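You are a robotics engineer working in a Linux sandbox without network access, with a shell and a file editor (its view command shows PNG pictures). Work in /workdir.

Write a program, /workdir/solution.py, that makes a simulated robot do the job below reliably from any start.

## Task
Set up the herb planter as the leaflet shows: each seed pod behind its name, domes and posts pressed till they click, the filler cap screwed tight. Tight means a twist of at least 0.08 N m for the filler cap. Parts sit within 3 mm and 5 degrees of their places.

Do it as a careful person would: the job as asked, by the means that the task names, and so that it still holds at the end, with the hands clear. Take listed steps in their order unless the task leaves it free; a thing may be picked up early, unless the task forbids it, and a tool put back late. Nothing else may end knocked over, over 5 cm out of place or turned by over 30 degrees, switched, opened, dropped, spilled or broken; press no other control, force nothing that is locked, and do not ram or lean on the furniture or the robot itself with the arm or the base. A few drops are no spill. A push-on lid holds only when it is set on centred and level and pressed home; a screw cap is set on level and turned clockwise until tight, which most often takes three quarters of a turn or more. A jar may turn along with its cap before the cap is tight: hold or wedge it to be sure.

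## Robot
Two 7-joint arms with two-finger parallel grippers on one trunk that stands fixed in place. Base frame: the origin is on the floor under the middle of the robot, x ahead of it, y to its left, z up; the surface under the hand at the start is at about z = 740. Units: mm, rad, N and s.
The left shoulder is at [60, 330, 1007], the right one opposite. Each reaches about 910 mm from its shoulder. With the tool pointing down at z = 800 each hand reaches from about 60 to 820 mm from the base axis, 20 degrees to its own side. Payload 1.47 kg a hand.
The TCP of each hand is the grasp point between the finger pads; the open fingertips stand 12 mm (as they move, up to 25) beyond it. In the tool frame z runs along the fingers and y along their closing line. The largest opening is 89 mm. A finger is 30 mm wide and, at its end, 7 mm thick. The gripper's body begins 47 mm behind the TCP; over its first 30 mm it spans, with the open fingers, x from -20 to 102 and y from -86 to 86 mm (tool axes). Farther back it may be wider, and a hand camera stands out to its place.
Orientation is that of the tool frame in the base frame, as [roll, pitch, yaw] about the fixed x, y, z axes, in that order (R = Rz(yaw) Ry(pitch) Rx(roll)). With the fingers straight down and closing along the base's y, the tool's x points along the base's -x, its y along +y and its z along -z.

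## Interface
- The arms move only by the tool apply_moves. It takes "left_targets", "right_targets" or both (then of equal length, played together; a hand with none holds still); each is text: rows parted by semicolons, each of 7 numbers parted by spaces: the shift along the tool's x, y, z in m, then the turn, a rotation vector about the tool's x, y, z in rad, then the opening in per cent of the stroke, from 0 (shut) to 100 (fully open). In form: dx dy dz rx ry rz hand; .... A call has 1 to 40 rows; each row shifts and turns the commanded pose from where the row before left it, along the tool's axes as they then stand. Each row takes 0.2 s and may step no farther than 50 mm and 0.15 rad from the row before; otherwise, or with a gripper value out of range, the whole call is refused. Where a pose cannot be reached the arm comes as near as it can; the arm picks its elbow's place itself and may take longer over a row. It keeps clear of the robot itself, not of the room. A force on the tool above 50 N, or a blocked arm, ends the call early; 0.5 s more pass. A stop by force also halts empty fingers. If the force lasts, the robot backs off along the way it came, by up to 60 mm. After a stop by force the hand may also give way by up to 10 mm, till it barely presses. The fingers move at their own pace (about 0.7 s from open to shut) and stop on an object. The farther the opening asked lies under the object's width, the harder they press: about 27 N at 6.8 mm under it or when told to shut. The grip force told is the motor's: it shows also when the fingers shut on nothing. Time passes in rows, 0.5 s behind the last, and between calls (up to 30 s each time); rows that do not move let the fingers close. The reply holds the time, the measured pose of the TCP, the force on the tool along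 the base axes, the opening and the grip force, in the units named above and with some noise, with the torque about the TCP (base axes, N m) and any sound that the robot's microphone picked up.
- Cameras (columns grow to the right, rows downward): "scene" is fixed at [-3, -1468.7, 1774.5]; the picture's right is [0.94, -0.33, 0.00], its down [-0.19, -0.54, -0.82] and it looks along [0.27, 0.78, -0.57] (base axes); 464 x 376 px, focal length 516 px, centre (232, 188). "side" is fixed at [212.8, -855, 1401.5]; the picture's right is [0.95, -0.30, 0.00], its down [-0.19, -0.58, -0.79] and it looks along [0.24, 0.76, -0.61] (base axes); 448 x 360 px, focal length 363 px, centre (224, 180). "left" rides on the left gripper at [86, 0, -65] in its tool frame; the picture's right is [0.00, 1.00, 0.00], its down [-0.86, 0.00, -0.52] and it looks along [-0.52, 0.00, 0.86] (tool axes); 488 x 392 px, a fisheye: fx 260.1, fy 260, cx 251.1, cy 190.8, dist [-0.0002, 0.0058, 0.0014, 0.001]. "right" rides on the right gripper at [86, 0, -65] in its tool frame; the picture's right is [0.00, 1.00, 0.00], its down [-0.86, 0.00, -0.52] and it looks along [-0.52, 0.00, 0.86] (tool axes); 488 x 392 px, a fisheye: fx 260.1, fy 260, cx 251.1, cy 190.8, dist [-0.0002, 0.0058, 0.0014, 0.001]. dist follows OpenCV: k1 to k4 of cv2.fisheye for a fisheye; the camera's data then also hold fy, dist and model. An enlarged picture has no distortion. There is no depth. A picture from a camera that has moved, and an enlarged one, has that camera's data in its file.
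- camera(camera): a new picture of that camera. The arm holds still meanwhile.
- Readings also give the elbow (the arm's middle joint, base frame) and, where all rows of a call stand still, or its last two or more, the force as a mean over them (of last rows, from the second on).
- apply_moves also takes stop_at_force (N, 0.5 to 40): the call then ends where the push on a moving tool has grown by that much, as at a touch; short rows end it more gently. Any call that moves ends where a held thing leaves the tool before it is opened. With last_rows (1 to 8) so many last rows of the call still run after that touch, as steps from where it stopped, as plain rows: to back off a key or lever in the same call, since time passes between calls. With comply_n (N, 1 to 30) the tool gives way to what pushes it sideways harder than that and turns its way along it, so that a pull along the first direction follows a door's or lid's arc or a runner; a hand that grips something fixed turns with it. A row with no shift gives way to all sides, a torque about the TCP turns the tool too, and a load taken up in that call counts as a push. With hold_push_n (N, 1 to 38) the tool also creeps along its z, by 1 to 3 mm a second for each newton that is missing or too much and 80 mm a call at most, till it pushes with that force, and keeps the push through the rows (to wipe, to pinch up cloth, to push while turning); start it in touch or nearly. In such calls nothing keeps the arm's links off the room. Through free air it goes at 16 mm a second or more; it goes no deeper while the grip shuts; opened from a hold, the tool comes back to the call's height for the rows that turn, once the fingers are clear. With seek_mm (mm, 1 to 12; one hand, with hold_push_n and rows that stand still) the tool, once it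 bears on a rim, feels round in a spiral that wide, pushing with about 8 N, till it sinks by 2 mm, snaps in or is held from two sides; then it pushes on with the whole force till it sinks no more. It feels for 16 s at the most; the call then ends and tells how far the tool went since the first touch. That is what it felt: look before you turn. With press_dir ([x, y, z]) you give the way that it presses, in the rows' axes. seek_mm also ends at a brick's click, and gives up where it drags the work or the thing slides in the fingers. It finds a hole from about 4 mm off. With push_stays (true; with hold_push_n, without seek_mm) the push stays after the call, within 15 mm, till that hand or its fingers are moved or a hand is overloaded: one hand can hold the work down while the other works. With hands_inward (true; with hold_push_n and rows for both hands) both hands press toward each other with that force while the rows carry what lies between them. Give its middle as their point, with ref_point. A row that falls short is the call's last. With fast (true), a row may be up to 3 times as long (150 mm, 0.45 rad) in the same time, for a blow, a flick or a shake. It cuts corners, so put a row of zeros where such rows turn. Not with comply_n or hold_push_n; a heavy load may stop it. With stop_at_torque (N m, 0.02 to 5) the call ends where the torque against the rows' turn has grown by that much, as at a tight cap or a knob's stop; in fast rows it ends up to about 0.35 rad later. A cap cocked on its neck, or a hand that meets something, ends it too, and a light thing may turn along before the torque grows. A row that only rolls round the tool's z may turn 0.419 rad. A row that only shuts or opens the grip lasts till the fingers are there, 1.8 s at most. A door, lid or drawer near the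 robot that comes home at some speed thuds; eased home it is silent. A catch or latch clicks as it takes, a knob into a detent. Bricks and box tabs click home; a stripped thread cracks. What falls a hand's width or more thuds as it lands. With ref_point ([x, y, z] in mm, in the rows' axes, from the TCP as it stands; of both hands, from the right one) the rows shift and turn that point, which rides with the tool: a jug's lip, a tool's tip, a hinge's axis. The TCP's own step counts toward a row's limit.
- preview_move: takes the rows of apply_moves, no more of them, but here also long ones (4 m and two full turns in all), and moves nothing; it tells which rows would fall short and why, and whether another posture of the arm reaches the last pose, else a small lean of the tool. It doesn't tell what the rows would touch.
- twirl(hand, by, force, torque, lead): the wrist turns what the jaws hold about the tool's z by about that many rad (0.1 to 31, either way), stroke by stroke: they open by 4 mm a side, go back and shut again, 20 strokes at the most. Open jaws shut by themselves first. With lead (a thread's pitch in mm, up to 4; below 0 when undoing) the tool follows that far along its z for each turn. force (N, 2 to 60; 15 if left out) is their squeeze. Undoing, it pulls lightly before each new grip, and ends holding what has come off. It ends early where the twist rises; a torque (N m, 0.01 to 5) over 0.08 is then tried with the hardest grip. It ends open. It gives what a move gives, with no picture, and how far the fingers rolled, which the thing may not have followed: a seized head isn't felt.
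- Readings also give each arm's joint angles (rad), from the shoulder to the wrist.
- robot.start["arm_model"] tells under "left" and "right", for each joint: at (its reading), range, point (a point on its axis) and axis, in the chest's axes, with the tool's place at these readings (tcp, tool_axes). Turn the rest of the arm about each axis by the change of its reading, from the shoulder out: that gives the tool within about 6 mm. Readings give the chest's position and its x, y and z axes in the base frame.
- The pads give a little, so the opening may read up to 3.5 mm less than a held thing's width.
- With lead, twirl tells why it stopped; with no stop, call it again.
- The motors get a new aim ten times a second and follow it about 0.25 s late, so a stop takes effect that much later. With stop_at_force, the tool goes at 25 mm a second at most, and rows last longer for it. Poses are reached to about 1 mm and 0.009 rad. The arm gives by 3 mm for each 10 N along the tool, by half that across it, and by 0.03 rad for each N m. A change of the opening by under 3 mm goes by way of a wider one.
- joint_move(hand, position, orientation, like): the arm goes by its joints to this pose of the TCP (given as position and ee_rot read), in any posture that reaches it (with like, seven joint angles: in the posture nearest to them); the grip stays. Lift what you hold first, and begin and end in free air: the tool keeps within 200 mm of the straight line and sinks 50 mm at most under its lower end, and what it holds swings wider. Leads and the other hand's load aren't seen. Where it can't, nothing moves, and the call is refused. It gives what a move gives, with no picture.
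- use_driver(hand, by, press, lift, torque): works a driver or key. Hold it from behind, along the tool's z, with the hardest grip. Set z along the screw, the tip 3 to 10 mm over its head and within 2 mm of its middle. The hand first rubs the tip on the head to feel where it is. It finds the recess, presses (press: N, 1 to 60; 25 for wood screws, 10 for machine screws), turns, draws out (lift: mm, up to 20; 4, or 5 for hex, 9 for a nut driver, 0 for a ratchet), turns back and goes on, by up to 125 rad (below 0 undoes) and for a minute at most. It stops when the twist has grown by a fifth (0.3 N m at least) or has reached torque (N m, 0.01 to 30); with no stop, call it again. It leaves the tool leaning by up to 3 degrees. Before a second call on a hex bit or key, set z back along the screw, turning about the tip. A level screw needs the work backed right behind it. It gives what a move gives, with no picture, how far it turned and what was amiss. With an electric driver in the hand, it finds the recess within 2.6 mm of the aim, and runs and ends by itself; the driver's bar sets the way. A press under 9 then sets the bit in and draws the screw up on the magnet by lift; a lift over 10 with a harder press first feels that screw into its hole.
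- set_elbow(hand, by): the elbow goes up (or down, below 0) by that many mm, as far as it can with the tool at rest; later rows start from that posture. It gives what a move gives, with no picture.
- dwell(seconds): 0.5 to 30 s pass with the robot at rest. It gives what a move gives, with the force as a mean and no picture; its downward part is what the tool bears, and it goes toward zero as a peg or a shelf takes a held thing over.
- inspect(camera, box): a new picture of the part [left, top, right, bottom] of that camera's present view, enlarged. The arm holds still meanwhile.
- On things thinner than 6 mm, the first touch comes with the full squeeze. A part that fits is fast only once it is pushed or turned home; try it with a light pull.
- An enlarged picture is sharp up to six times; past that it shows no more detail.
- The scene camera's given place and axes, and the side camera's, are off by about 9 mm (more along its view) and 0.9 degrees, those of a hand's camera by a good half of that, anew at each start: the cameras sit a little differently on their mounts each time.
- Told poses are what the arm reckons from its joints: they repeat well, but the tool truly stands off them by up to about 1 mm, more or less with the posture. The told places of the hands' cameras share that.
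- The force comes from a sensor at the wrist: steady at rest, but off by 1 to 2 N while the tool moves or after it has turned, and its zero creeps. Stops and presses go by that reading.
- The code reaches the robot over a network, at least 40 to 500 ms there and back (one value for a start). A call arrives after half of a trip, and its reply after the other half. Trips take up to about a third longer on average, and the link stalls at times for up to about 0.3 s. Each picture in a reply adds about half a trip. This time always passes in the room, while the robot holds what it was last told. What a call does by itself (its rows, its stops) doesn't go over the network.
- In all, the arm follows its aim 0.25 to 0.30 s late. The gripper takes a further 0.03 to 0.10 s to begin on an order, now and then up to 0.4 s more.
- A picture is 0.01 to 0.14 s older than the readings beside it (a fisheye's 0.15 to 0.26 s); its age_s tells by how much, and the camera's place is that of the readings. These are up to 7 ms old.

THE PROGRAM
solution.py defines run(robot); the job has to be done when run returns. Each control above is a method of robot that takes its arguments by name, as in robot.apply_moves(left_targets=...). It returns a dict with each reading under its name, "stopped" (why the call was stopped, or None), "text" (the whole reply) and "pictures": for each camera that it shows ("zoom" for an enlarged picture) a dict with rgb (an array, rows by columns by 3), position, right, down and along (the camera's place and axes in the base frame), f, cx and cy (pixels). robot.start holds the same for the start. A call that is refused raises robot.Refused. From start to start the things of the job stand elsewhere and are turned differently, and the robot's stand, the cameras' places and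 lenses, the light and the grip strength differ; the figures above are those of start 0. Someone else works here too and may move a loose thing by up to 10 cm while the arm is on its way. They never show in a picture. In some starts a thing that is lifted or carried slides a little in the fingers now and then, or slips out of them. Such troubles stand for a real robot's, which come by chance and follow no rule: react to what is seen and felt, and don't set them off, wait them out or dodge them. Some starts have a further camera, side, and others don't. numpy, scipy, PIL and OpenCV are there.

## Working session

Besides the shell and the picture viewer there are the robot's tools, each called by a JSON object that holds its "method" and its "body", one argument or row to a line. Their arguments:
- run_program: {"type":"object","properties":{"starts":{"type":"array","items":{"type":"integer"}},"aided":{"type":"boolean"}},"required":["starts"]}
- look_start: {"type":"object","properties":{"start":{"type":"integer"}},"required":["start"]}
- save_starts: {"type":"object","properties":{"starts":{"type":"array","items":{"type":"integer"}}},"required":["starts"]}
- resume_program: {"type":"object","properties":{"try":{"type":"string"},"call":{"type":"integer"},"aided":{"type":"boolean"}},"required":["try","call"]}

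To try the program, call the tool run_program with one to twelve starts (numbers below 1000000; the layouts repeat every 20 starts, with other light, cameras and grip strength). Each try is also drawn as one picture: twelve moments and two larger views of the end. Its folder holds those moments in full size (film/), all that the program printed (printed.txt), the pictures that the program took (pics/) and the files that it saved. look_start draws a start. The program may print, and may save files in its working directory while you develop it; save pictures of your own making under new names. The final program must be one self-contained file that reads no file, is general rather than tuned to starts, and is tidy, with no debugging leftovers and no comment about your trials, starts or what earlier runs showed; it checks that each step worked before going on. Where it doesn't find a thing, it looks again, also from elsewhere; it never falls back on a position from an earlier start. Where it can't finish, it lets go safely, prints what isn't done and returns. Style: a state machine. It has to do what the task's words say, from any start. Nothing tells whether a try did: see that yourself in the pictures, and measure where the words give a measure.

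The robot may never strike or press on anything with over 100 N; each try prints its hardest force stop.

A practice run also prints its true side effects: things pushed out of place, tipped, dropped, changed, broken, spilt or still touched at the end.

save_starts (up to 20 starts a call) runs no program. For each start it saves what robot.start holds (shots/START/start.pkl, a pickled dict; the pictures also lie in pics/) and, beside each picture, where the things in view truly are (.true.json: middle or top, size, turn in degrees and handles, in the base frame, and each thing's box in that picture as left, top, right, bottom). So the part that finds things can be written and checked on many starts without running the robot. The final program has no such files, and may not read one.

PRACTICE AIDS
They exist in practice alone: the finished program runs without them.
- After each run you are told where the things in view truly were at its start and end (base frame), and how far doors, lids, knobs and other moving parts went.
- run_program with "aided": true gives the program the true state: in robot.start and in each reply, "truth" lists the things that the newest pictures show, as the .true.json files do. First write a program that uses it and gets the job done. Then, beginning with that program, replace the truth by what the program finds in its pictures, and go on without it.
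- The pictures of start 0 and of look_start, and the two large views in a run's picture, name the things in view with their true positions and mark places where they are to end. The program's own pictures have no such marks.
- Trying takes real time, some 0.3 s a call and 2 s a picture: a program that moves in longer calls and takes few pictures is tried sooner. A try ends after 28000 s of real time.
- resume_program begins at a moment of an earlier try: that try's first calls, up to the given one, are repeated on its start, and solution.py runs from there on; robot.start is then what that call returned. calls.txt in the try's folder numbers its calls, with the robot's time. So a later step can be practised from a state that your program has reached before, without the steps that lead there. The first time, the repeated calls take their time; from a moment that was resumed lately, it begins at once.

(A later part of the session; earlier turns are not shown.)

View /workdir/dev/v2.png

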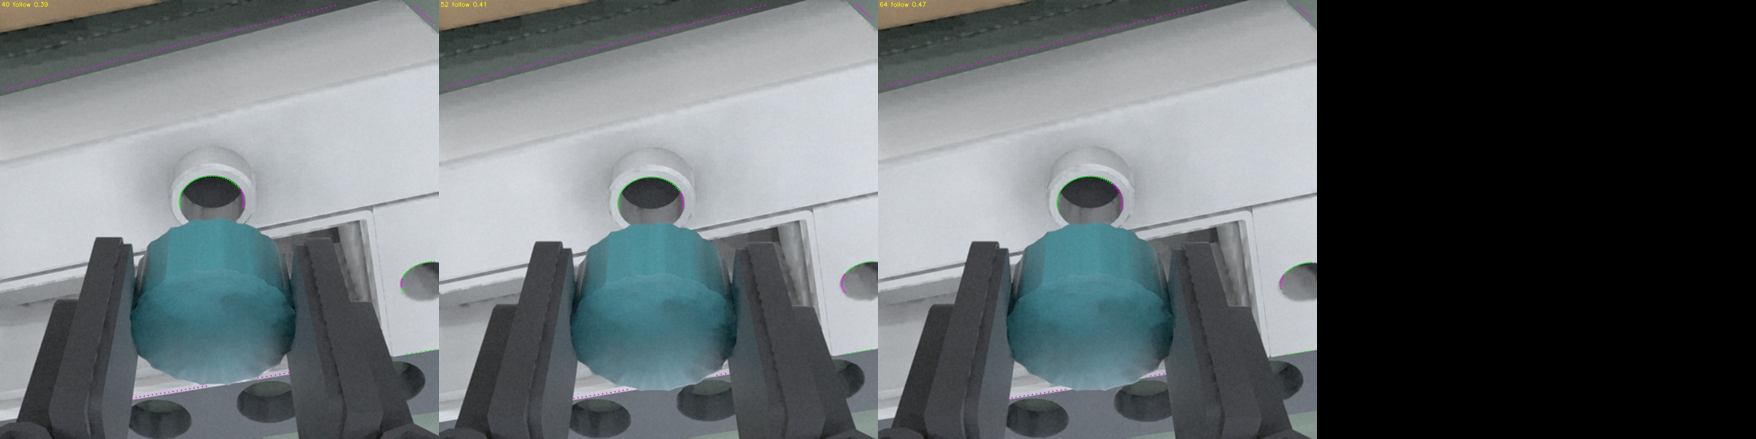

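```bash
cd /workdir/dev && wc -l src/*.py && cat src/a_shapes.py src/b_vision.py
```

```text
  294 src/a_shapes.py
  388 src/b_vision.py
  307 src/c_arm.py
  165 src/d_scene.py
  218 src/e_plan.py
  416 src/f_job.py
 1788 total
"""Sets up the herb planter in the leaflet's order: filler cap, deck, net pots, seed pods, domes, posts, lamp bar.

The hand cameras are calibrated on the tank and on the fingers. Parts are found by their colour and measured by
fitting their outlines. A state machine takes each part through find, pick, carry, seat and check.
Units are mm, rad and N; poses are 4 x 4 matrices.
"""
import itertools
import math
from contextlib import suppress
from dataclasses import dataclass, field
from functools import cache, cached_property

import cv2
import numpy as np
from scipy.ndimage import gaussian_filter, map_coordinates
from scipy.optimize import least_squares, linear_sum_assignment
from scipy.spatial import ConvexHull
from scipy.spatial.transform import Rotation

X, Y, Z = np.eye(3)
HANDS = ("right", "left")


class Trouble(Exception):
    """A step did not go as it should."""


# ---------------------------------------------------------------- poses

def frame(position=(0, 0, 0), turn=(0, 0, 0)):
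    pose = np.eye(4)
    pose[:3, :3] = Rotation.from_rotvec(turn).as_matrix()
    pose[:3, 3] = position
    return pose


def inverse(pose):
    return np.linalg.inv(pose)


def place(pose, points):
    return np.asarray(points, float) @ pose[:3, :3].T + pose[:3, 3]


def shifted(pose, shift):
    return frame(shift) @ pose


def turned(pose, turn, pivot):
    return frame(pivot, turn) @ frame(-pivot) @ pose


def unit(vectors):
    return vectors / (np.linalg.norm(vectors, axis=-1, keepdims=True) + 1e-12)


def wrap(angle):
    return (angle + math.pi) % math.tau - math.pi


def heading(pose):
    return math.atan2(pose[1, 0], pose[0, 0])


def tilt(pose):
    return math.acos(np.clip(pose[2, 2], -1, 1))


def turn_between(first, second):
    """The rotation vector, in the first pose's axes, that leads to the second."""
    return Rotation.from_matrix(first[:3, :3].T @ second[:3, :3]).as_rotvec()


# ---------------------------------------------------------------- shapes

# A colour is its red, green and blue relative to the table's, then the least and most light that falls on it.
COLOURS = {
    "white": (2.16, 1.93, 2.14, 0.72, 1.2),
    "paper": (1.80, 1.60, 1.78, 0.55, 1.3),
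    "slate": (0.87, 0.82, 0.95, 0.55, 1.25),
    "black": (0.37, 0.34, 0.39, 0.1, 1.45),
    "peat": (0.42, 0.33, 0.35, 0.2, 1.4),
    "finger": (0.42, 0.38, 0.42, 0.1, 1.3),
    "wood": (1.58, 1.20, 1.02, 0.5, 1.25),
    "metal": (1.10, 1.00, 1.10, 0.6, 2.4),
    "clear": (1.65, 1.66, 1.90, 0.9, 1.1),
    "teal": (0.66, 1.25, 1.48, 0.5, 1.25),
    "basil": (0.90, 1.37, 0.90, 0.55, 1.25),
    "sage": (1.15, 0.74, 1.49, 0.55, 1.25),
    "thyme": (1.95, 1.50, 0.62, 0.55, 1.25),
    "mint": (0.70, 1.03, 1.80, 0.55, 1.25),
    "chives": (1.80, 0.64, 0.68, 0.55, 1.25),
}
HERBS = ("basil", "sage", "thyme", "mint", "chives")


class Piece:
    """A convex solid of one colour."""

    def __init__(self, points, colour):
        hull = ConvexHull(points)
        self.colour = colour
        self.points = hull.points[hull.vertices]
        self.middle = self.points.mean(0)
        self.radius = np.linalg.norm(self.points - self.middle, axis=1).max()
        self.planes = np.unique(hull.equations.round(6), axis=0)
        face, corner = np.nonzero(hull.neighbors > np.arange(len(hull.neighbors))[:, None])
        self.sides = hull.equations[np.stack([face, hull.neighbors[face, corner]])]
        self.ends = hull.points[[hull.simplices[face, (corner + k) % 3] for k in (1, 2)]]

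    def outline(self, eye, grain):
        """Points of the silhouette, about an angle `grain` apart, with their tangents and outward directions."""
        facing = self.sides[..., :3] @ eye + self.sides[..., 3] > 0
        first, second = self.ends[:, facing[0] != facing[1]]
        span = np.linalg.norm(unit(first - eye) - unit(second - eye), axis=1)
        marks = np.concatenate([[0], np.cumsum(span)])
        along = np.arange(grain / 2, marks[-1], grain)
        edge = np.searchsorted(marks, along) - 1
        share = ((along - marks[edge]) / span[edge])[:, None]
        points = first[edge] + share * (second - first)[edge]
        tangents = unit(second - first)[edge]
        outward = unit(np.cross(tangents, points - eye))
        return points, tangents, outward * np.sign(((points - self.middle) * outward).sum(1))[:, None]

    def entry(self, eye, points):
        """Where the ray to each point enters the solid, as a share of the way to it; infinite where it misses."""
        rays = points - eye
        result = np.full(len(points), np.inf)
        toward = self.middle - eye
        near = toward @ toward - (rays @ toward) ** 2 / (rays * rays).sum(1) < self.radius ** 2
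        if not near.any():
            return result
        slope = rays[near] @ self.planes[:, :3].T + 1e-12
        share = -(self.planes[:, :3] @ eye + self.planes[:, 3]) / slope
        enter = np.where(slope < 0, share, -np.inf).max(1)
        leave = np.where(slope > 0, share, np.inf).min(1)
        result[near] = np.where((enter < leave) & (leave > 0), enter, np.inf)
        return result


def block(xs, ys, zs, colour, bevel=0.0):
    corners = np.array(list(itertools.product(xs, ys, zs)), float)
    inward = -bevel * np.sign(corners - corners.mean(0))
    return Piece(np.vstack([corners + inward * (1 - axis) for axis in np.eye(3)]), colour)


def ring(radius, middle, count=40):
    angles = np.arange(count) * math.tau / count
    return np.stack([np.cos(angles), np.sin(angles), 0 * angles], 1) * radius + middle


def lathe(profile, colour, at=(0, 0)):
    """A round solid from (height, radius) pairs."""
    return Piece(np.vstack([ring(radius, (*at, height)) for height, radius in profile]), colour)


@dataclass(eq=False)
class Shape:
    """Solids, and holes (radius, middle) in their level faces. The origin is the middle of the underside."""
    pieces: list
    holes: list = field(default_factory=list)

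    def __post_init__(self):
        self.points = np.vstack([piece.points for piece in self.pieces])
        self.low, self.high = self.points.min(0), self.points.max(0)
        self.height = self.high[2]
        self.middle, self.radius = (self.low + self.high) / 2, np.linalg.norm(self.high - self.low) / 2
        self.round = abs(self.high[0] - self.high[1]) < 1

    @cached_property
    def surface(self):
        """Points spread over the surface, to measure distances from."""
        spacing = 4.0 if (self.high - self.low).max() < 100 else 7.0
        found = []
        for piece in self.pieces:
            for a, b, c in piece.points[ConvexHull(piece.points).simplices]:
                shares = np.linspace(0, 1, 2 + int(max(np.linalg.norm([b - a, c - a, c - b], axis=1)) / spacing))
                u, v = (share.reshape(-1, 1) for share in np.meshgrid(shares, shares))
                found.append((a + u * (b - a) + v * (c - a))[(u + v <= 1).ravel()])
        points = np.vstack(found)
        points = points[np.argsort(-points[:, 2], kind="stable")]
        return points[np.unique(np.floor(points / spacing), axis=0, return_index=True)[1]]

    def edges(self, eye, grain):
        """The edges seen from `eye`: points, tangents, outward directions and the colours just inside."""
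        found = []
        for piece in self.pieces:
            points, tangents, outward = piece.outline(eye, grain)
            seen = np.ones(len(points), bool)
            for other in self.pieces:
                if other is not piece:
                    limit = np.inf if other.colour == piece.colour else 1
                    seen &= other.entry(eye, points + 0.6 * outward) >= limit
            found.append((points[seen], tangents[seen], outward[seen], [piece.colour] * seen.sum()))
        for radius, middle in self.holes:
            count = int(math.tau * radius / (grain * np.linalg.norm(eye - middle))) + 8
            points = ring(radius, middle, count)
            outward = unit(middle - points)
            seen = ((outward * unit(eye - points)).sum(1) < 0.2) & ((eye[2] > middle[2]) == (middle[2] > 0))
            found.append((points[seen], np.cross(Z, outward)[seen], outward[seen],
                          [self.pieces[0].colour] * seen.sum()))
        return [np.concatenate([part[k] for part in found]) for k in range(4)]


# The tank's x runs from its name tags to its back, its y to the left.
TANK_TOP = 60.0
TROUGH_X = -20.66
NECK = (34.3, -115.0)
NECK_TOP = 70.9
POST_YS = (-172.0, 172.0)
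SLOT_YS = (120.0, 60.0, 0.0, -60.0, -120.0)
TAG_HEIGHT = 40.0
STAND_YS = (-28.0, 28.0)
POST_SHOULDER = 164.0

TANK = Shape([block((-55, 14), (-186, 186), (0, TANK_TOP), "white", 0.2),
              block((13, 55), (-186, 186), (0, TANK_TOP), "white", 0.9),
              lathe([(TANK_TOP - 1, 12.2), (NECK_TOP - 1, 12.2), (NECK_TOP, 11.2)], "white", NECK)],
             [(8.15, (TROUGH_X, y, TANK_TOP)) for y in POST_YS] + [(8.55, (*NECK, NECK_TOP))])
DECK = Shape([block((-29, 29), (-154, 154), (0, 16), "slate")], [(17.3, (0, y, 16)) for y in SLOT_YS])
BAR = Shape([block((-24, 24), (-186, 186), (13, 20), "wood", 1.0), block((-24, 24), (-186, 186), (0, 13), "metal")])
STAND = Shape([block((-23.4, 23.4), (-51.6, 51.6), (0, 33.3), "wood", 0.3)])
POST = Shape([lathe([(0, 6.5), (2, 8), (POST_SHOULDER, 8)], "metal"),
              lathe([(POST_SHOULDER, 5.6), (175.5, 5.6), (178, 4.0)], "metal")])
CAP = Shape([lathe([(0, 16.8), (15, 16.8)], "teal")], [(13.0, (0, 0, 0))])
POT = Shape([lathe([(0, 11.8), (4, 12.9), (42.4, 16.5)], "black"), lathe([(42.4, 23.3), (45.2, 23.3)], "black"),
             lathe([(45.2, 19.5), (52.3, 19.5), (54, 18)], "black")], [(13.8, (0, 0, 54))])
PODS = {herb: Shape([lathe([(47, 13.35), (62, 13.35), (63, 12.4)], herb),
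                     lathe([(0, 8.6), (2, 9.7), (42, 13.2), (47, 13.2)], "peat")]) for herb in HERBS}
DOME = Shape([lathe([(0, 23.3), (26.3, 23.3), (29.2, 21), (31, 15)], "clear")])
LEAFLET = Shape([Piece([(x + dx, y, z) for x, z in ((0, 1), (146, 266)) for dx in (0, 2) for y in (-210, 210)], "paper")])


@dataclass(eq=False)
class Thing:
    name: str
    shape: Shape
    pose: np.ndarray

    @property
    def position(self):
        return self.pose[:3, 3]

    @property
    def middle(self):
        return place(self.pose, self.shape.middle)

    @property
    def corners(self):
        return place(self.pose, self.shape.points)


def surface_points(things):
    return np.vstack([np.zeros((0, 3)), *(place(thing.pose, thing.shape.surface) for thing in things)])


def fingertip(width):
    """How far the fingertips stand beyond the TCP: they swing on links."""
    return math.sqrt(55 ** 2 - (width / 2 - 8.5) ** 2) - 29.75


def gripper_boxes(width):
    """The hand as boxes (x, y and z ranges) in the tool frame."""
    half, tip = width / 2, fingertip(width)
    knuckle = 52 + 0.77 * half
    boxes = [((-26, 26), (-52, 52), (-85, -47)), ((-57, 40), (-52, 52), (-150, -83)),
             ((72, 108), (-16, 16), (-95, -54)), ((35, 80), (-8, 8), (-128, -88))]
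    for side in (-1, 1):
        boxes += [((-16, 16), (side * half, side * (half + 7.5)), (tip - 16, tip)),
                  ((-16, 16), (side * half, side * (half + 12.5)), (tip - 42, tip - 16)),
                  ((-19, 19), (side * (half - 3), side * (half + 24)), (tip - 58, tip - 38)),
                  ((-10, 10), (side * 45, side * knuckle), (-90, tip - 58))]
    return boxes


@cache
def gripper_shape(width):
    return Shape([block(*box, "finger") for box in gripper_boxes(width)])


def finger_edges(width):
    """Points on the fingers' straight edges as the hand's camera sees them, in the form of Shape.edges."""
    half, tip = width / 2, fingertip(width)
    found = []
    for side in (-1, 1):
        for first, second, outward in (((-14.3, half, tip - 7), (-14.3, half, tip - 34), -X),
                                       ((-10, half, tip - 1.4), (10, half, tip - 1.4), Z),
                                       ((16, half + 7, tip - 4), (16, half + 7, tip - 13), Y),
                                       ((16, half + 8.1, tip - 19), (16, half + 8.1, tip - 34), Y)):
            points = np.linspace(first, second, 14) * (1, side, 1)
            found.append((points, np.tile(unit(points[-1] - points[0]), (14, 1)),
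                          np.tile(outward * (1, side, 1), (14, 1)), ["finger"] * 14))
    return [np.concatenate([part[k] for part in found]) for k in range(4)]


# ---------------------------------------------------------------- vision

WORK_XS, WORK_YS = (150.0, 960.0), (-720.0, 640.0)
TO_TONE = np.array([[1 / 3, 1 / 3, 1 / 3], [1.2, -1.2, 0], [0, -1.2, 1.2]], np.float32).T


def soft_step(value):
    return 0.5 + 0.5 * np.tanh(value)


def unlikeness(tones, colour):
    """How far tones lie from a colour in any light that it may have."""
    *rgb, dimmest, brightest = COLOURS[colour]
    tone = np.float32(rgb) @ TO_TONE
    light = np.clip(tones @ tone / (tone @ tone), dimmest, brightest)
    return np.linalg.norm(tones - light[..., None] * tone, axis=-1)


def likeness(tones, colour):
    """From 0 to 1: whether tones show a colour rather than the table, in light or in shade."""
    if colour == "clear":
        tint = (tones[..., 2] - 0.5 * tones[..., 1]) / np.maximum(tones[..., 0], 0.5)
        return (soft_step((tint - 0.05) / 0.03) * soft_step((0.3 - tint) / 0.05)
                * soft_step((tones[..., 0] - 1.0) / 0.12) * soft_step((tones[..., 1] + 0.25) / 0.05))
    from_table = np.linalg.norm(tones - np.clip(tones[..., :1], 0.6, 1.3) * np.float32(X), axis=-1)
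    from_colour = unlikeness(tones, colour)
    strength = np.linalg.norm((np.float32(COLOURS[colour][:3]) @ TO_TONE)[1:])
    return soft_step((from_table - from_colour) / 0.05) * soft_step((0.08 + 0.3 * strength - from_colour) / 0.05)


def is_bare(tones):
    """Whether tones show the table."""
    return (np.linalg.norm(tones[..., 1:], axis=-1) < 0.07 * tones[..., 0]) & (np.abs(tones[..., 0] - 1.05) < 0.45)


class View:
    """A picture with its camera's pose. Tones are brightness and two tints, relative to the table's colour."""

    def __init__(self, picture, tool, mount, width):
        self.lens = picture
        self.tool, self.width = tool, width
        self.fisheye = picture.get("model") == "fisheye"
        self.focal = np.array([picture["f"], picture.get("fy", picture["f"])])
        self.centre = np.array([picture["cx"], picture["cy"]]) - 0.5
        self.rgb = picture["rgb"].astype(np.float32)
        self.size = np.array(self.rgb.shape[1::-1])
        self.tones = None
        pieces = gripper_shape(round(width)).pieces
        self.hand = Thing("hand", Shape(pieces[:1] + pieces[4:]), tool)
        self.mount(mount)

    def mount(self, mount):
        self.pose = self.tool @ mount
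        self.eye = self.pose[:3, 3]

    def balance(self, table_colour):
        self.tones = (self.rgb / np.float32(table_colour)) @ TO_TONE
< truncated lines 361-421 >
... = colours[seen] == colour
            within, without = unlikeness(inner[rows], colour), unlikeness(outer[rows], colour)
            gate = soft_step((without - within) / 0.05 + 0.4)
            if colour != "clear":
                gate *= 0.3 + 0.7 * soft_step((0.3 - within) / 0.1)
            self.score[rows] = gate * self.slope[rows] ** 2 / (self.slope[rows] ** 2 + 0.12 ** 2)

    def nearest(self, spread):
        """For each point the offset of its likeliest edge, and how much that counts."""
        before, here, after = self.slope[:, :-2], self.slope[:, 1:-1], self.slope[:, 2:]
        merit = self.score[:, 1:-1] * ((here >= before) & (here > after))
        best = (merit * here ** 0.5 / (1 + (self.offsets[1:-1] / spread) ** 2)).argmax(1)
        before, here, after, merit = (a[np.arange(len(best)), best] for a in (before, here, after, merit))
        fine = 0.25 * (before - after) / np.minimum(before - 2 * here + after, -1e-6)
        return self.offsets[1:-1][best] + np.clip(fine, -0.5, 0.5), np.where(merit > 0.12, merit, 0)


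@dataclass
class Freedom:
    """A way that a thing may lie off a guess: along a direction, or about it; how far to search; how far at most."""
    direction: np.ndarray
    search: float = 0.0
    sigma: float = 100.0
    pivot: np.ndarray = None

    def motion(self, amount):
        if self.pivot is None:
            return frame(self.direction * amount)
        return turned(np.eye(4), self.direction * amount, self.pivot)

    def effect(self, edges):
        """Pixels across each edge for a unit of this motion."""
        moved = place(self.motion(1e-4), edges.points)
        return ((edges.view.pixels(moved) - edges.pixels) * edges.normals).sum(1) / 1e-4


def resting(shape, pose, search, height=None):
    """The freedoms of a thing that may have slid and turned on what it rests on."""
    freedoms = [Freedom(X, search), Freedom(Y, search)]
    if not shape.round or 0.1 < tilt(pose) < 3.0:
        freedoms.append(Freedom(Z, 0.7 * search / shape.radius, 1.0, place(pose, shape.middle)))
    if height is not None:
        freedoms.append(Freedom(Z, 0.0, height))
    return freedoms


def tumbling(shape, pose, search):
    """The freedoms of a thing that may lie any way."""
    turns = [Freedom(axis, search / shape.radius, 1.0, place(pose, shape.middle)) for axis in pose[:3, :3].T]
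    return [Freedom(axis, search) for axis in (X, Y, Z)] + (turns[:2] if shape.round else turns)


@dataclass
class Fit:
    pose: np.ndarray
    quality: float = 0.0
    count: int = 0

    @property
    def support(self):
        """How many more edge points the pictures bear out than not."""
        return self.count * (2 * self.quality - 1)


def fit_outline(views, shape, guess, freedoms, blockers=()):
    """The pose near a guess at which a shape's edges lie best on those of the pictures."""
    amounts = np.zeros(len(freedoms))
    stiffness = np.diag([freedom.sigma ** -2 for freedom in freedoms])

    def posed():
        pose = guess
        for freedom, amount in zip(freedoms[::-1], amounts[::-1]):
            pose = freedom.motion(amount) @ pose
        return pose

    def traced(reach):
        pose, found = posed(), []
        for view in views:
            eye = place(inverse(pose), view.eye)
            extent = 2 * shape.radius / np.linalg.norm(eye - shape.middle)
            grain = max(2 / view.focal[0], min(extent, 1.5) / 90)
            edges = Edges(view, shape.edges(eye, grain), pose, reach(view), blockers)
            if len(edges.points) >= 8:
                found.append((edges, np.stack([freedom.effect(edges) for freedom in freedoms], 1)))
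        if not found:
            raise Trouble("too little of it is in view")
        return found

    try:
        for narrowing in (1.0, 0.3):
            spans = narrowing * np.array([freedom.search for freedom in freedoms])
            if not spans.any():
                break
            reach = max(np.linalg.norm(effect * spans, axis=1).max() for _, effect in traced(lambda view: 1))
            found = traced(lambda view: min(int(reach) + 2, 80))
            effects = np.abs(np.vstack([effect for _, effect in found]))
            most = int(6000 ** (1 / np.count_nonzero(spans))) // 2
            counts = np.minimum(np.ceil(spans * np.percentile(effects, 90, axis=0)), most).astype(int)
            trials = np.array(list(itertools.product(*(np.linspace(-s, s, 2 * n + 1) for s, n in zip(spans, counts)))))
            blur = 1 + int(2 * (spans / np.maximum(counts, 1) * effects.mean(0)).max())
            total = np.zeros(len(trials))
            for edges, effect in found:
                score = cv2.dilate(edges.score, np.ones((1, blur | 1)))
                column = np.rint(2 * (trials @ effect.T - edges.offsets[0])).astype(int)
                total += score[np.arange(len(score)), np.clip(column, 0, score.shape[1] - 1)].sum(1)
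            amounts += trials[(total * (1 - 0.03 * ((trials / (spans + 1e-9)) ** 2).sum(1))).argmax()]
        for spread in (2.5, 1.5, 1.0):
            found = traced(lambda view: int(2 + spread * (1 if view.fisheye else 1.6)))
            effect = np.vstack([effect for _, effect in found])
            offset, merit = np.hstack([edges.nearest(spread) for edges, _ in found])
            slack = np.hstack([np.hypot(0.45, 0.2 / edges.size) for edges, _ in found])
            step = np.zeros(len(freedoms))
            for _ in range(6):
                miss = (offset - effect @ step) / slack
                weight = merit / (1 + (miss / spread) ** 2) ** 2 / (3 * slack) ** 2
                normal = effect.T * weight @ effect + stiffness
                step = np.linalg.solve(normal, effect.T * weight @ offset - stiffness @ amounts)
            amounts += step
    except Trouble:
        return Fit(guess)
    quality = np.mean(np.minimum(merit / 0.35, 1) * (np.abs(miss) < 1.7))
    return Fit(posed(), quality, len(miss))


def plan_grid(step, heights):
    return np.stack(np.meshgrid(np.arange(*WORK_XS, step), np.arange(*WORK_YS, step), heights, indexing="ij"), -1)


def candidates(views, shape, table, blockers):
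    """Likely poses of a shape standing on the table, judged by its colour in a plan view, the best first."""
    piece = shape.pieces[0]
    back, left = shape.high[:2]
    step = 2.5 if shape.round else 5.0
    height = 0 if shape is LEAFLET else piece.points[:, 2].max() - (12 if shape is DOME else 4 if shape.round else 0)
    grid = plan_grid(step, [table + height])[:, :, 0]
    coarse = grid[2::4, 2::4]
    evidence = np.zeros((*grid.shape[:2], 3), np.float32)
    for view in views:
        weight = view.sees(coarse.reshape(-1, 3), blockers).reshape(coarse.shape[:2])
        weight = np.float32(weight * (300 / np.linalg.norm(coarse - view.eye, axis=-1)) ** 4)
        weight = cv2.resize(weight, grid.shape[1::-1], interpolation=cv2.INTER_NEAREST)
        tones = cv2.GaussianBlur(view.tones, (0, 0), 1.0)
        layers = np.dstack([likeness(tones, piece.colour), is_bare(tones), np.ones(tones.shape[:2])])
        evidence += weight[..., None] * view.sample(np.float32(layers), view.pixels(grid))
    shown, bare, seen = (evidence[..., layer] / (evidence[..., 2] + 1e-6) for layer in range(3))
    bare_around, seen_around = (cv2.blur(image, (int((130 + 2 * left) / step),) * 2) for image in (bare, seen))
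    reach = int(math.hypot(back, left) / step) + 7
    u, v = np.meshgrid(*[np.arange(-reach, reach + 1) * step] * 2, indexing="ij")
    yaws = [0.0] if shape.round else np.radians(np.arange(*{TANK: (-180, 180), LEAFLET: (-60, 61)}.get(shape, (0, 180)), 5))
    scores = []
    for yaw in yaws:
        x, y = u * math.cos(yaw) + v * math.sin(yaw), v * math.cos(yaw) - u * math.sin(yaw)
        if shape.round:
            outside = np.hypot(x, y) - (back if shape is not POT else 21)
        elif shape is LEAFLET:
            outside = np.maximum.reduce([-x, np.abs(y) - left, np.where(x > 70, np.inf, -np.inf)])
        else:
            outside = np.maximum(np.abs(x) - back, np.abs(y) - left)
        body, around = outside < -1, (outside > 3) & (outside < (12 if shape.round else 22))
        if shape is TANK:
            body &= (np.abs(x - TROUGH_X) > 32) | (np.abs(y) > 157)
        if shape is DECK:
            holes = np.hypot(x, (y + 30) % 60 - 30) < 15
            body, around = body & ~holes, around | (body & holes)
        cover, rim, body_seen, rim_seen = (cv2.filter2D(image, -1, np.float32(mask) / mask.sum())
                                           for image in (shown, seen) for mask in (body, around))
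        scores.append(cover / np.maximum(body_seen, 0.75) - 0.8 * rim / np.maximum(rim_seen, 0.5))
    scores = np.array(scores)
    best = scores.max(0) * (bare_around > 0.15 * seen_around)
    while best.max() > 0.2:
        i, j = np.unravel_index(best.argmax(), best.shape)
        yield frame((*grid[i, j, :2], table), Z * yaws[scores[:, i, j].argmax()])
        best[np.linalg.norm(grid - grid[i, j], axis=-1) < (1.3 * back if shape.round else 50)] = 0


def bareness(views, points, things):
    """For each point of a grid, the share of the pictures that show the table there, of those that can see it."""
    seen = np.array([view.sees(points.reshape(-1, 3), things).reshape(points.shape[:-1]) for view in views])
    bare = np.array([view.sample(np.float32(is_bare(view.tones)), view.pixels(points)) for view in views])
    return np.float32((seen * bare).sum(0) / (seen.sum(0) + 0.1))


def presence(views, points, colour, things):
    """For each point of a grid, how well the pictures agree on something of a colour there that is not yet known."""
    tone = np.float32([COLOURS[colour][:3]]) @ TO_TONE
    alike = [thing for thing in things if any(unlikeness(tone, piece.colour) < 0.13 for piece in thing.shape.pieces)]
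    shown = np.array([view.sample(np.float32(likeness(cv2.GaussianBlur(view.tones, (0, 0), 0.8), colour)),
                                  view.pixels(points)) for view in views])
    likely = shown.sum(0) > 0.8
    spots, total, weight = points[likely], 0.2, 0.7
    for view, values in zip(views, shown):
        telling = view.sees(spots, things) & view.sees(view.eye + 2 * (spots - view.eye), alike)
        total, weight = total + telling * values[likely], weight + telling
    result = np.zeros(likely.shape, np.float32)
    result[likely] = total / weight
    return result


def rough_poses(views, shape, spot, table, things):
    """Poses near a spot in which a shape lies well within what the pictures show of its colours."""
    random = np.random.default_rng(0)
    reach = 1.3 * shape.radius + 22
    step = min(5.0, reach / 20)
    low = np.maximum(spot - reach, (-np.inf, -np.inf, table - step))
    grid = np.stack(np.meshgrid(*(np.arange(a, b, step) for a, b in zip(low, spot + reach)), indexing="ij"), -1)
    maps = {colour: presence(views, grid, colour, things) for colour in {piece.colour for piece in shape.pieces}}
    probes = []
    for piece in shape.pieces:
        first, second = random.choice(piece.points, (2, 120 // len(shape.pieces)))
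        volume = maps[piece.colour] + 0.5 * np.max(list(maps.values()), 0)
        volume[:, :, 0] = -1
        probes.append((volume, first + random.beta(0.4, 0.4, (len(first), 1)) * (second - first) - shape.middle))
    swarms, size, kept = 24, 120, 12
    middles = spot + random.normal(0, 0.4 * shape.radius, (swarms * size, 3))
    turns = Rotation.from_quat(np.repeat(random.normal(size=(swarms, 4)), size, axis=0))
    for spread in np.geomspace(0.25 * shape.radius, 0.5, 25):
        scatter = spread * random.random((len(middles), 1))
        middles = middles + scatter * random.normal(size=middles.shape)
        turns = Rotation.from_rotvec(1.5 * scatter / shape.radius * random.normal(size=middles.shape)) * turns
        scores = sum(map_coordinates(volume, ((turns.as_matrix() @ points.T).transpose(1, 0, 2)
                                              + (middles - low).T[..., None]) / step, order=1).mean(1)
                     for volume, points in probes)
        best = np.argsort(-scores.reshape(swarms, size))[:, :kept] + size * np.arange(swarms)[:, None]
        best = np.tile(best, size // kept).ravel()
        middles, turns, scores = middles[best], turns[best], scores[best]
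    poses = []
    for best in size * np.argsort(-scores[::size]):
        found = frame(middles[best], turns[best].as_rotvec())
        for pose in (found @ frame(turn=flip * Y) @ frame(-shape.middle) for flip in (0, math.pi)):
            if all(pose[:3, 2] @ other[:3, 2] < 0.92 or np.linalg.norm(place(pose - other, shape.middle)) > 10 for other in poses):
                poses.append(pose)
    return poses[:10]


def calibrate(views, mount, tank):
    """A hand camera's true mount and the tank's pose, from views of the tank and of the open fingers."""
    scale = np.array([1, 1, 1, 0.003, 0.003, 0.003, 1, 1, 1, 0.003])
    sigma = np.array([4, 4, 4, 4, 4, 4, 100, 100, 10, 100])
    state = np.zeros(10)

    def apply(values):
        change = values * scale
        for view in views:
            view.mount(mount @ frame(change[:3], change[3:6]))
        return mount @ frame(change[:3], change[3:6]), tank @ frame(change[6:9], Z * change[9])

    def misses(values, sightings):
        pose = apply(values)[1]
        terms = [((edges.view.pixels(place(pose if on_tank else edges.view.tool, points)) - found)
                  * edges.normals).sum(1) * weight for edges, on_tank, points, found, weight in sightings]
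        return np.concatenate(terms + [values / sigma * 0.3])

    for spread, with_fingers in ((3, False), (2, False), (1, False), (4, True), (1.5, True), (1, True)):
        pose, sightings = apply(state)[1], []
        for view in views:
            own = Fit(pose, 1.0) if with_fingers else fit_outline([view], TANK, pose, resting(TANK, pose, 12, 10.0))
            models = [(False, view.tool, Edges(view, finger_edges(view.width), view.tool, 6))] if with_fingers else []
            if own.quality > 0.3:
                outline = TANK.edges(place(inverse(own.pose), view.eye), 0.015)
                models.append((True, own.pose, Edges(view, outline, own.pose, 4, ())))
            for on_tank, at, edges in (model for model in models if len(model[2].points) >= 8):
                offset, merit = edges.nearest(1.5 if on_tank else spread)
                sightings.append((edges, on_tank, place(inverse(at), edges.points),
                                  edges.pixels + offset[:, None] * edges.normals, np.sqrt(merit)))
        state = least_squares(misses, state, loss="cauchy", f_scale=0.5 * spread, args=(sightings,)).x
    ends = np.cumsum([len(sighting[2]) for sighting in sightings])
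    terms = np.split(misses(state, sightings), ends)
    quality = min(np.mean((np.abs(term) < 1.0) & (sighting[4] > 0))
                  for term, sighting in zip(terms, sightings) if sighting[1])
    return *apply(state), quality
```

```bash
cd /workdir/dev && cat src/c_arm.py
```

```text
# ---------------------------------------------------------------- arms

UPPER_ARM, FOREARM, FOREARM_SKEW = 297.7, 351.2, 0.2225
WRIST_BACK, WRIST_ASIDE = 247.0, 76.0
LINK_RADII = (42, 48, 50)
BALL = unit(np.array([corner for corner in itertools.product((-1, 0, 1), repeat=3) if any(corner)]))
STROKE = 88.8
REST_JOINTS = [0.1, -0.5, -0.7, 2.1, -0.3, 1.5, -1.4]
SCATTER = np.diag([0.5, 0.5, 0.5, 0.003, 0.003, 0.003]) ** 2


def hand_pose(position, yaw, lean=0.0):
    """Fingers down. At yaw 0 the camera is on the robot's side; a lean tips the fingers toward the camera."""
    return frame(position, Z * yaw) @ frame(turn=Y * (math.pi + lean))


def hand_yaw(pose):
    """The hand's turn about the vertical, however it leans."""
    return math.atan2(-pose[1, 0] - pose[0, 1], pose[1, 1] - pose[0, 0])


def withdrawn(pose, distance):
    """A hand's pose moved upward, as nearly as it can be without a shift along the closing line."""
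    return shifted(pose, distance * unit(Z - pose[:3, 1] * pose[2, 1]))


def blend(first, second, share, swing=0.0):
    """A pose part of the way between two, turning by `swing` about the vertical on the way."""
    rest = turn_between(first, frame(turn=-Z * swing) @ second)
    pose = frame(turn=Z * swing * share) @ first @ frame(turn=rest * share)
    pose[:3, 3] = first[:3, 3] + share * (second[:3, 3] - first[:3, 3])
    return pose


def box_distance(points, boxes):
    """The least signed distance of any point from any box."""
    if not len(points):
        return np.inf
    boxes = np.asarray(boxes, float)
    beyond = np.abs(points[:, None] - boxes.mean(2)) - np.abs(boxes[..., 1] - boxes[..., 0]) / 2
    return (np.linalg.norm(np.maximum(beyond, 0), axis=2) + np.minimum(beyond.max(2), 0)).min()


def camera_pose(picture):
    axes = np.transpose([picture[name] for name in ("right", "down", "along")])
    return frame(picture["position"], Rotation.from_matrix(axes).as_rotvec())


class Arm:
    """One arm with its hand and camera. `load` is the part that it holds, posed in the tool frame."""

    def __init__(self, robot, side):
        self.robot, self.side = robot, side
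        self.sign = 1 if side == "left" else -1
        self.reading = robot.start
        self.shoulder = np.add(robot.start["chest position"], robot.start["arm_model"][side]["point"][0])
        self.home = hand_pose((330, self.sign * 580, 1080), self.sign * 2.2)
        self.opening = STROKE
        self.load = None
        self.heard = ""
        self.lens = robot.start["pictures"][side]
        self.mount = inverse(self.pose) @ camera_pose(self.lens)
        self.aim, self.doubt = self.pose, SCATTER
        self.table = 740.0
        self.table_colour = None

    @property
    def pose(self):
        turn = Rotation.from_euler("xyz", self.reading[self.side + "_ee_rot"]).as_rotvec()
        return frame(self.reading[self.side + "_position"], turn)

    @property
    def width(self):
        return self.reading[self.side + "_gripper_width"]

    @property
    def joints(self):
        return np.array(self.reading[self.side + "_joint angles"])

    @property
    def twisted(self):
        """Whether the elbow has drifted so far round that the shoulder's joints may run out."""
        return np.abs(self.joints[[0, 2]]).max() > 1.5

    @property
    def parked(self):
        return np.linalg.norm(self.pose[:3, 3] - self.home[:3, 3]) < 20

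    @property
    def held(self):
        """The load, posed in the base frame."""
        return Thing(self.load.name, self.load.shape, self.pose @ self.load.pose)

    def posture(self, pose):
        """With the elbow up: the wrist's distance from the shoulder, the hand's roll, and the joints near the hand."""
        axis = pose[:3, 2]
        knee = pose[:3, 3] - WRIST_BACK * axis
        back = self.shoulder - knee
        for _ in range(3):
            aside = unit(back - axis * (back @ axis))
            wrist = knee + WRIST_ASIDE * aside
            span = np.linalg.norm(self.shoulder - wrist)
            inward = (self.shoulder - wrist) / span
            rise = FOREARM_SKEW + math.acos(np.clip((span ** 2 + FOREARM ** 2 - UPPER_ARM ** 2) / (2 * span * FOREARM), -1, 1))
            back = inward * math.cos(rise) + unit(Z - inward * inward[2]) * math.sin(rise)
        roll = math.atan2(-(aside @ pose[:3, 1]), -(aside @ pose[:3, 0]))
        return span, roll, (pose[:3, 3] - 150 * axis, knee, wrist, wrist + 340 * back)

    def reaches(self, pose):
        span, roll, _ = self.posture(pose)
        return 150 < span < 632 and abs(roll) < 2.7

    def within_reach(self, pose):
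        """The pose, drawn toward the shoulder as far as it must be."""
        inward = unit((self.shoulder - pose[:3, 3]) * (1, 1, 0))
        for _ in range(60):
            if self.posture(pose)[0] < 632:
                break
            pose = shifted(pose, 5 * inward)
        return pose

    def things(self):
        """The hand, the forearm and the load as they stand."""
        joints = place(inverse(self.pose), self.posture(self.pose)[2])
        links = [Piece(np.vstack([first + radius * BALL, second + radius * BALL]), "white")
                 for first, second, radius in zip(joints, joints[1:], LINK_RADII)]
        body = Thing("arm", Shape(gripper_shape(round(self.width)).pieces + links), self.pose)
        return [body, self.held] if self.load else [body]

    def clearance(self, pose, width, points, load=None):
        """How far the hand, the forearm and a load stay from the points."""
        local = place(inverse(pose), points)
        near = local[(np.abs(local[:, :2]) < 150).all(1) & (local[:, 2] < 65)]
        room = box_distance(near, gripper_boxes(width))
        if load is not None:
            local = place(inverse(load.pose), local)
            near = local[((local > load.shape.low - 40) & (local < load.shape.high + 40)).all(1)]
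            room = min(room, box_distance(near, [np.transpose([load.shape.low, load.shape.high])]))
        joints = self.posture(pose)[2]
        high = points[points[:, 2] > min(joint[2] for joint in joints) - 100]
        for first, second, radius in zip(joints, joints[1:], LINK_RADII):
            share = np.clip((high - first) @ (second - first) / ((second - first) ** 2).sum(), 0, 1)
            room = min(room, np.linalg.norm(high - first - share[:, None] * (second - first), axis=1)
                       .min(initial=np.inf) - radius)
        return min(room, 40.0)

    def swing(self, first, second):
        """The turn about the vertical from the present pose to another that keeps the last joint within its range."""
        def bearing(pose):
            return math.atan2(pose[1, 3] - self.shoulder[1], pose[0, 3] - self.shoulder[0])

        expected = self.posture(second)[1] - self.sign * self.joints[6] + bearing(second) - bearing(first)
        return expected + wrap(hand_yaw(second) - hand_yaw(first) - expected)

    def ask(self, control, **arguments):
        try:
            return getattr(self.robot, control)(**arguments)
        except self.robot.Refused as refusal:
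            raise Trouble(f"{control} was refused: {refusal}") from None

    def call(self, control, **arguments):
        """Runs a control that moves the arm; returns why it was stopped, if it was."""
        self.reading = reply = self.ask(control, **arguments)
        self.heard += "".join(line for line in reply["text"].splitlines() if line.startswith("heard"))
        return reply["stopped"]

    def track(self, aim=None):
        """Estimates the commanded pose, which rows count from and the measured one scatters about."""
        if aim is not None:
            miss = np.concatenate([self.pose[:3, 3] - aim[:3, 3], aim[:3, :3] @ turn_between(aim, self.pose)])
        if aim is None or miss @ np.linalg.solve(SCATTER, miss) > 100:
            self.aim, self.doubt = self.pose, SCATTER
            return
        lever = np.eye(6)
        lever[:3, 3:] = np.cross(aim[:3, 3] - self.aim[:3, 3], np.eye(3))
        doubt = lever @ self.doubt @ lever.T + 0.01 * SCATTER
        gain = doubt @ np.linalg.inv(doubt + SCATTER)
        change = gain @ miss
        self.aim = frame(aim[:3, 3] + change[:3], change[3:]) @ frame(-aim[:3, 3]) @ aim
        self.doubt = doubt - gain @ doubt

    def follow(self, poses, rest=0, **options):
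        """Moves through poses, then stands still for `rest` rows; returns why it was stopped, if it was."""
        poses = [pose for first, second in zip([self.aim, *poses], poses) for pose in self.line(first, second, 49)]
        poses += [poses[-1] if poses else self.aim] * rest
        grip = 100 * min(self.opening / STROKE, 1.0)
        for batch in (poses[first:first + 40] for first in range(0, len(poses), 40)):
            rows = [(*place(inverse(first), second[:3, 3]) / 1000, *turn_between(first, second), grip)
                    for first, second in zip([self.aim, *batch], batch)]
            text = "; ".join(" ".join(f"{value:.6f}" for value in row) for row in rows)
            stopped = self.call("apply_moves", **{self.side + "_targets": text}, **options)
            self.track(None if stopped else batch[-1])
            if stopped:
                return stopped
        return None

    @staticmethod
    def line(first, second, stride, swing=0.0):
        turn = abs(swing) + np.linalg.norm(turn_between(first, frame(turn=-Z * swing) @ second))
        count = max(1, math.ceil(np.linalg.norm(second[:3, 3] - first[:3, 3]) / stride), math.ceil(turn / 0.145))
        return [blend(first, second, (k + 1) / count, swing) for k in range(count)]

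    def slide(self, goal, stride=25.0, **options):
        """Moves straight to a nearby pose."""
        return self.follow(self.line(self.aim, goal, stride), **options)

    def settle(self, goal, stride=25.0):
        """Moves to a nearby pose and corrects what the arm falls short of it."""
        for _ in range(3):
            if self.slide(goal, stride, rest=1):
                raise Trouble("the hand met something")
            if np.linalg.norm(self.aim[:3, 3] - goal[:3, 3]) < 0.45:
                break

    def travel(self, goal, points):
        """Moves to a pose by the lowest arch that keeps clear of the points."""
        start, goal = self.aim, self.within_reach(goal)
        swing = self.swing(start, goal)
        width = max(self.width, self.opening)
        needed = min(25, *(self.clearance(pose, width, points, self.load) + 10 for pose in (start, goal)))
        for level in np.arange(min(start[2, 3], goal[2, 3]), 1160, 25):
            first, last = (shifted(pose, Z * max(level - pose[2, 3], 0)) for pose in (start, goal))
            across = [self.within_reach(pose) for pose in (first, *self.line(first, last, 20, swing))]
            if all(self.clearance(pose, width, points, self.load) > needed for pose in across):
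                break
        across = [self.within_reach(pose) for pose in self.line(first, last, 42, swing)]
        rise = self.line(start, self.within_reach(first), 35) if first[2, 3] > start[2, 3] else []
        fall = self.line(across[-1], goal, 35) if last[2, 3] > goal[2, 3] else []
        if stopped := self.follow(rise + across + fall, rest=2):
            raise Trouble(stopped)
        if np.linalg.norm(self.pose[:3, 3] - goal[:3, 3]) > 8 or np.linalg.norm(turn_between(self.pose, goal)) > 0.06:
            raise Trouble("the arm did not get there")

    def park(self, points):
        """Moves out to the side, and into a posture from which the elbow swings forward freely."""
        home = self.home
        if not self.parked:
            self.travel(home, points)
        if np.abs(self.joints - REST_JOINTS).max() > 0.35:
            self.call("joint_move", hand=self.side, position=home[:3, 3].tolist(), like=REST_JOINTS,
                      orientation=Rotation.from_matrix(home[:3, :3]).as_euler("xyz").tolist())
            self.track()

    def ease(self, goal, stride=4.0):
        """Moves to a nearby pose gently, and stops at a touch."""
        if self.slide(goal, stride, rest=1, stop_at_force=5):
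            raise Trouble("the hand met something")

    def grip(self, opening):
        self.opening = min(opening, STROKE)
        return self.follow([], rest=2)

    def holds(self, width):
        return self.opening == 0 and -4.5 < self.width - width < 1.5

    def view(self, points=None):
        """A picture from the hand's camera; with points, an enlarged one of them."""
        whole = View(self.lens, self.pose, self.mount, self.width)
        pixels = None if points is None else np.clip(whole.pixels(points), 0, whole.size)
        if pixels is None or np.ptp(pixels, axis=0).max() > 300:
            picture = self.ask("camera", camera=self.side)["pictures"][self.side]
        else:
            half = max(0.55 * np.ptp(pixels, axis=0).max() + 8, 42)
            centre = np.clip((pixels.min(0) + pixels.max(0)) / 2, half, whole.size - half)
            box = [int(value) for value in (*centre - half, *centre + half)]
            picture = self.ask("inspect", camera=self.side, box=box)["pictures"]["zoom"]
        view = View(picture, self.pose, self.mount, self.width)
        spots = np.stack(np.meshgrid(np.arange(290, 720, 10.0), np.arange(-550, 450, 10.0), [self.table]), -1)
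        spots = spots.reshape(-1, 3)
        spots = spots[view.sees(spots)]
        if len(spots) > 50:
            colours = view.sample(cv2.GaussianBlur(view.rgb, (0, 0), 1.5), view.pixels(spots)[None])[0] + 1
            if self.table_colour is None:
                green = colours[:, 1] / (colours[:, 0] + colours[:, 2] + 10)
                self.table_colour = np.median(colours[(green > np.median(green)) & (green < np.percentile(green, 90))], 0)
            tones = colours / self.table_colour @ TO_TONE
            bare = is_bare(tones)
            if bare.sum() > 100:
                view.balance(self.table_colour * np.median(tones[bare, 0]))
                return view
        view.balance(self.table_colour)
        return view

    def measure_load(self):
        """Corrects how the load lies in the hand, where it may have slid and turned between the fingers."""
        part = self.held
        view = self.view(part.corners)
        x, y, z = self.pose[:3, :3].T
        pads = place(self.pose, Z * (fingertip(self.width) - 9))
        fits = []
        for play in (1, 4):
            freedoms = [Freedom(x, 3 * play, 1.5 * play), Freedom(y, 0, 0.4), Freedom(z, 3 * play, play),
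                        Freedom(y, 0.06 * play, 0.015 * play ** 2, pads)]
            if not part.shape.round:
                freedoms.append(Freedom(z, 0, 0.02, pads))
            fits.append(fit_outline([view], part.shape, part.pose, freedoms))
        fit = fits[int(fits[1].quality > fits[0].quality + 0.05)]
        if fit.quality < 0.35:
            raise Trouble("it cannot be made out between the fingers")
        self.load.pose = inverse(self.pose) @ fit.pose

    def aimed(self, point, yaw, elevation, distance):
        """The tool pose from which the camera looks down on a point."""
        along = self.mount[:3, 2]
        pose = hand_pose(np.zeros(3), yaw, elevation - math.atan2(along[2], -along[0]))
        return shifted(pose, point - place(pose, self.mount[:3, 3] + distance * along))
```

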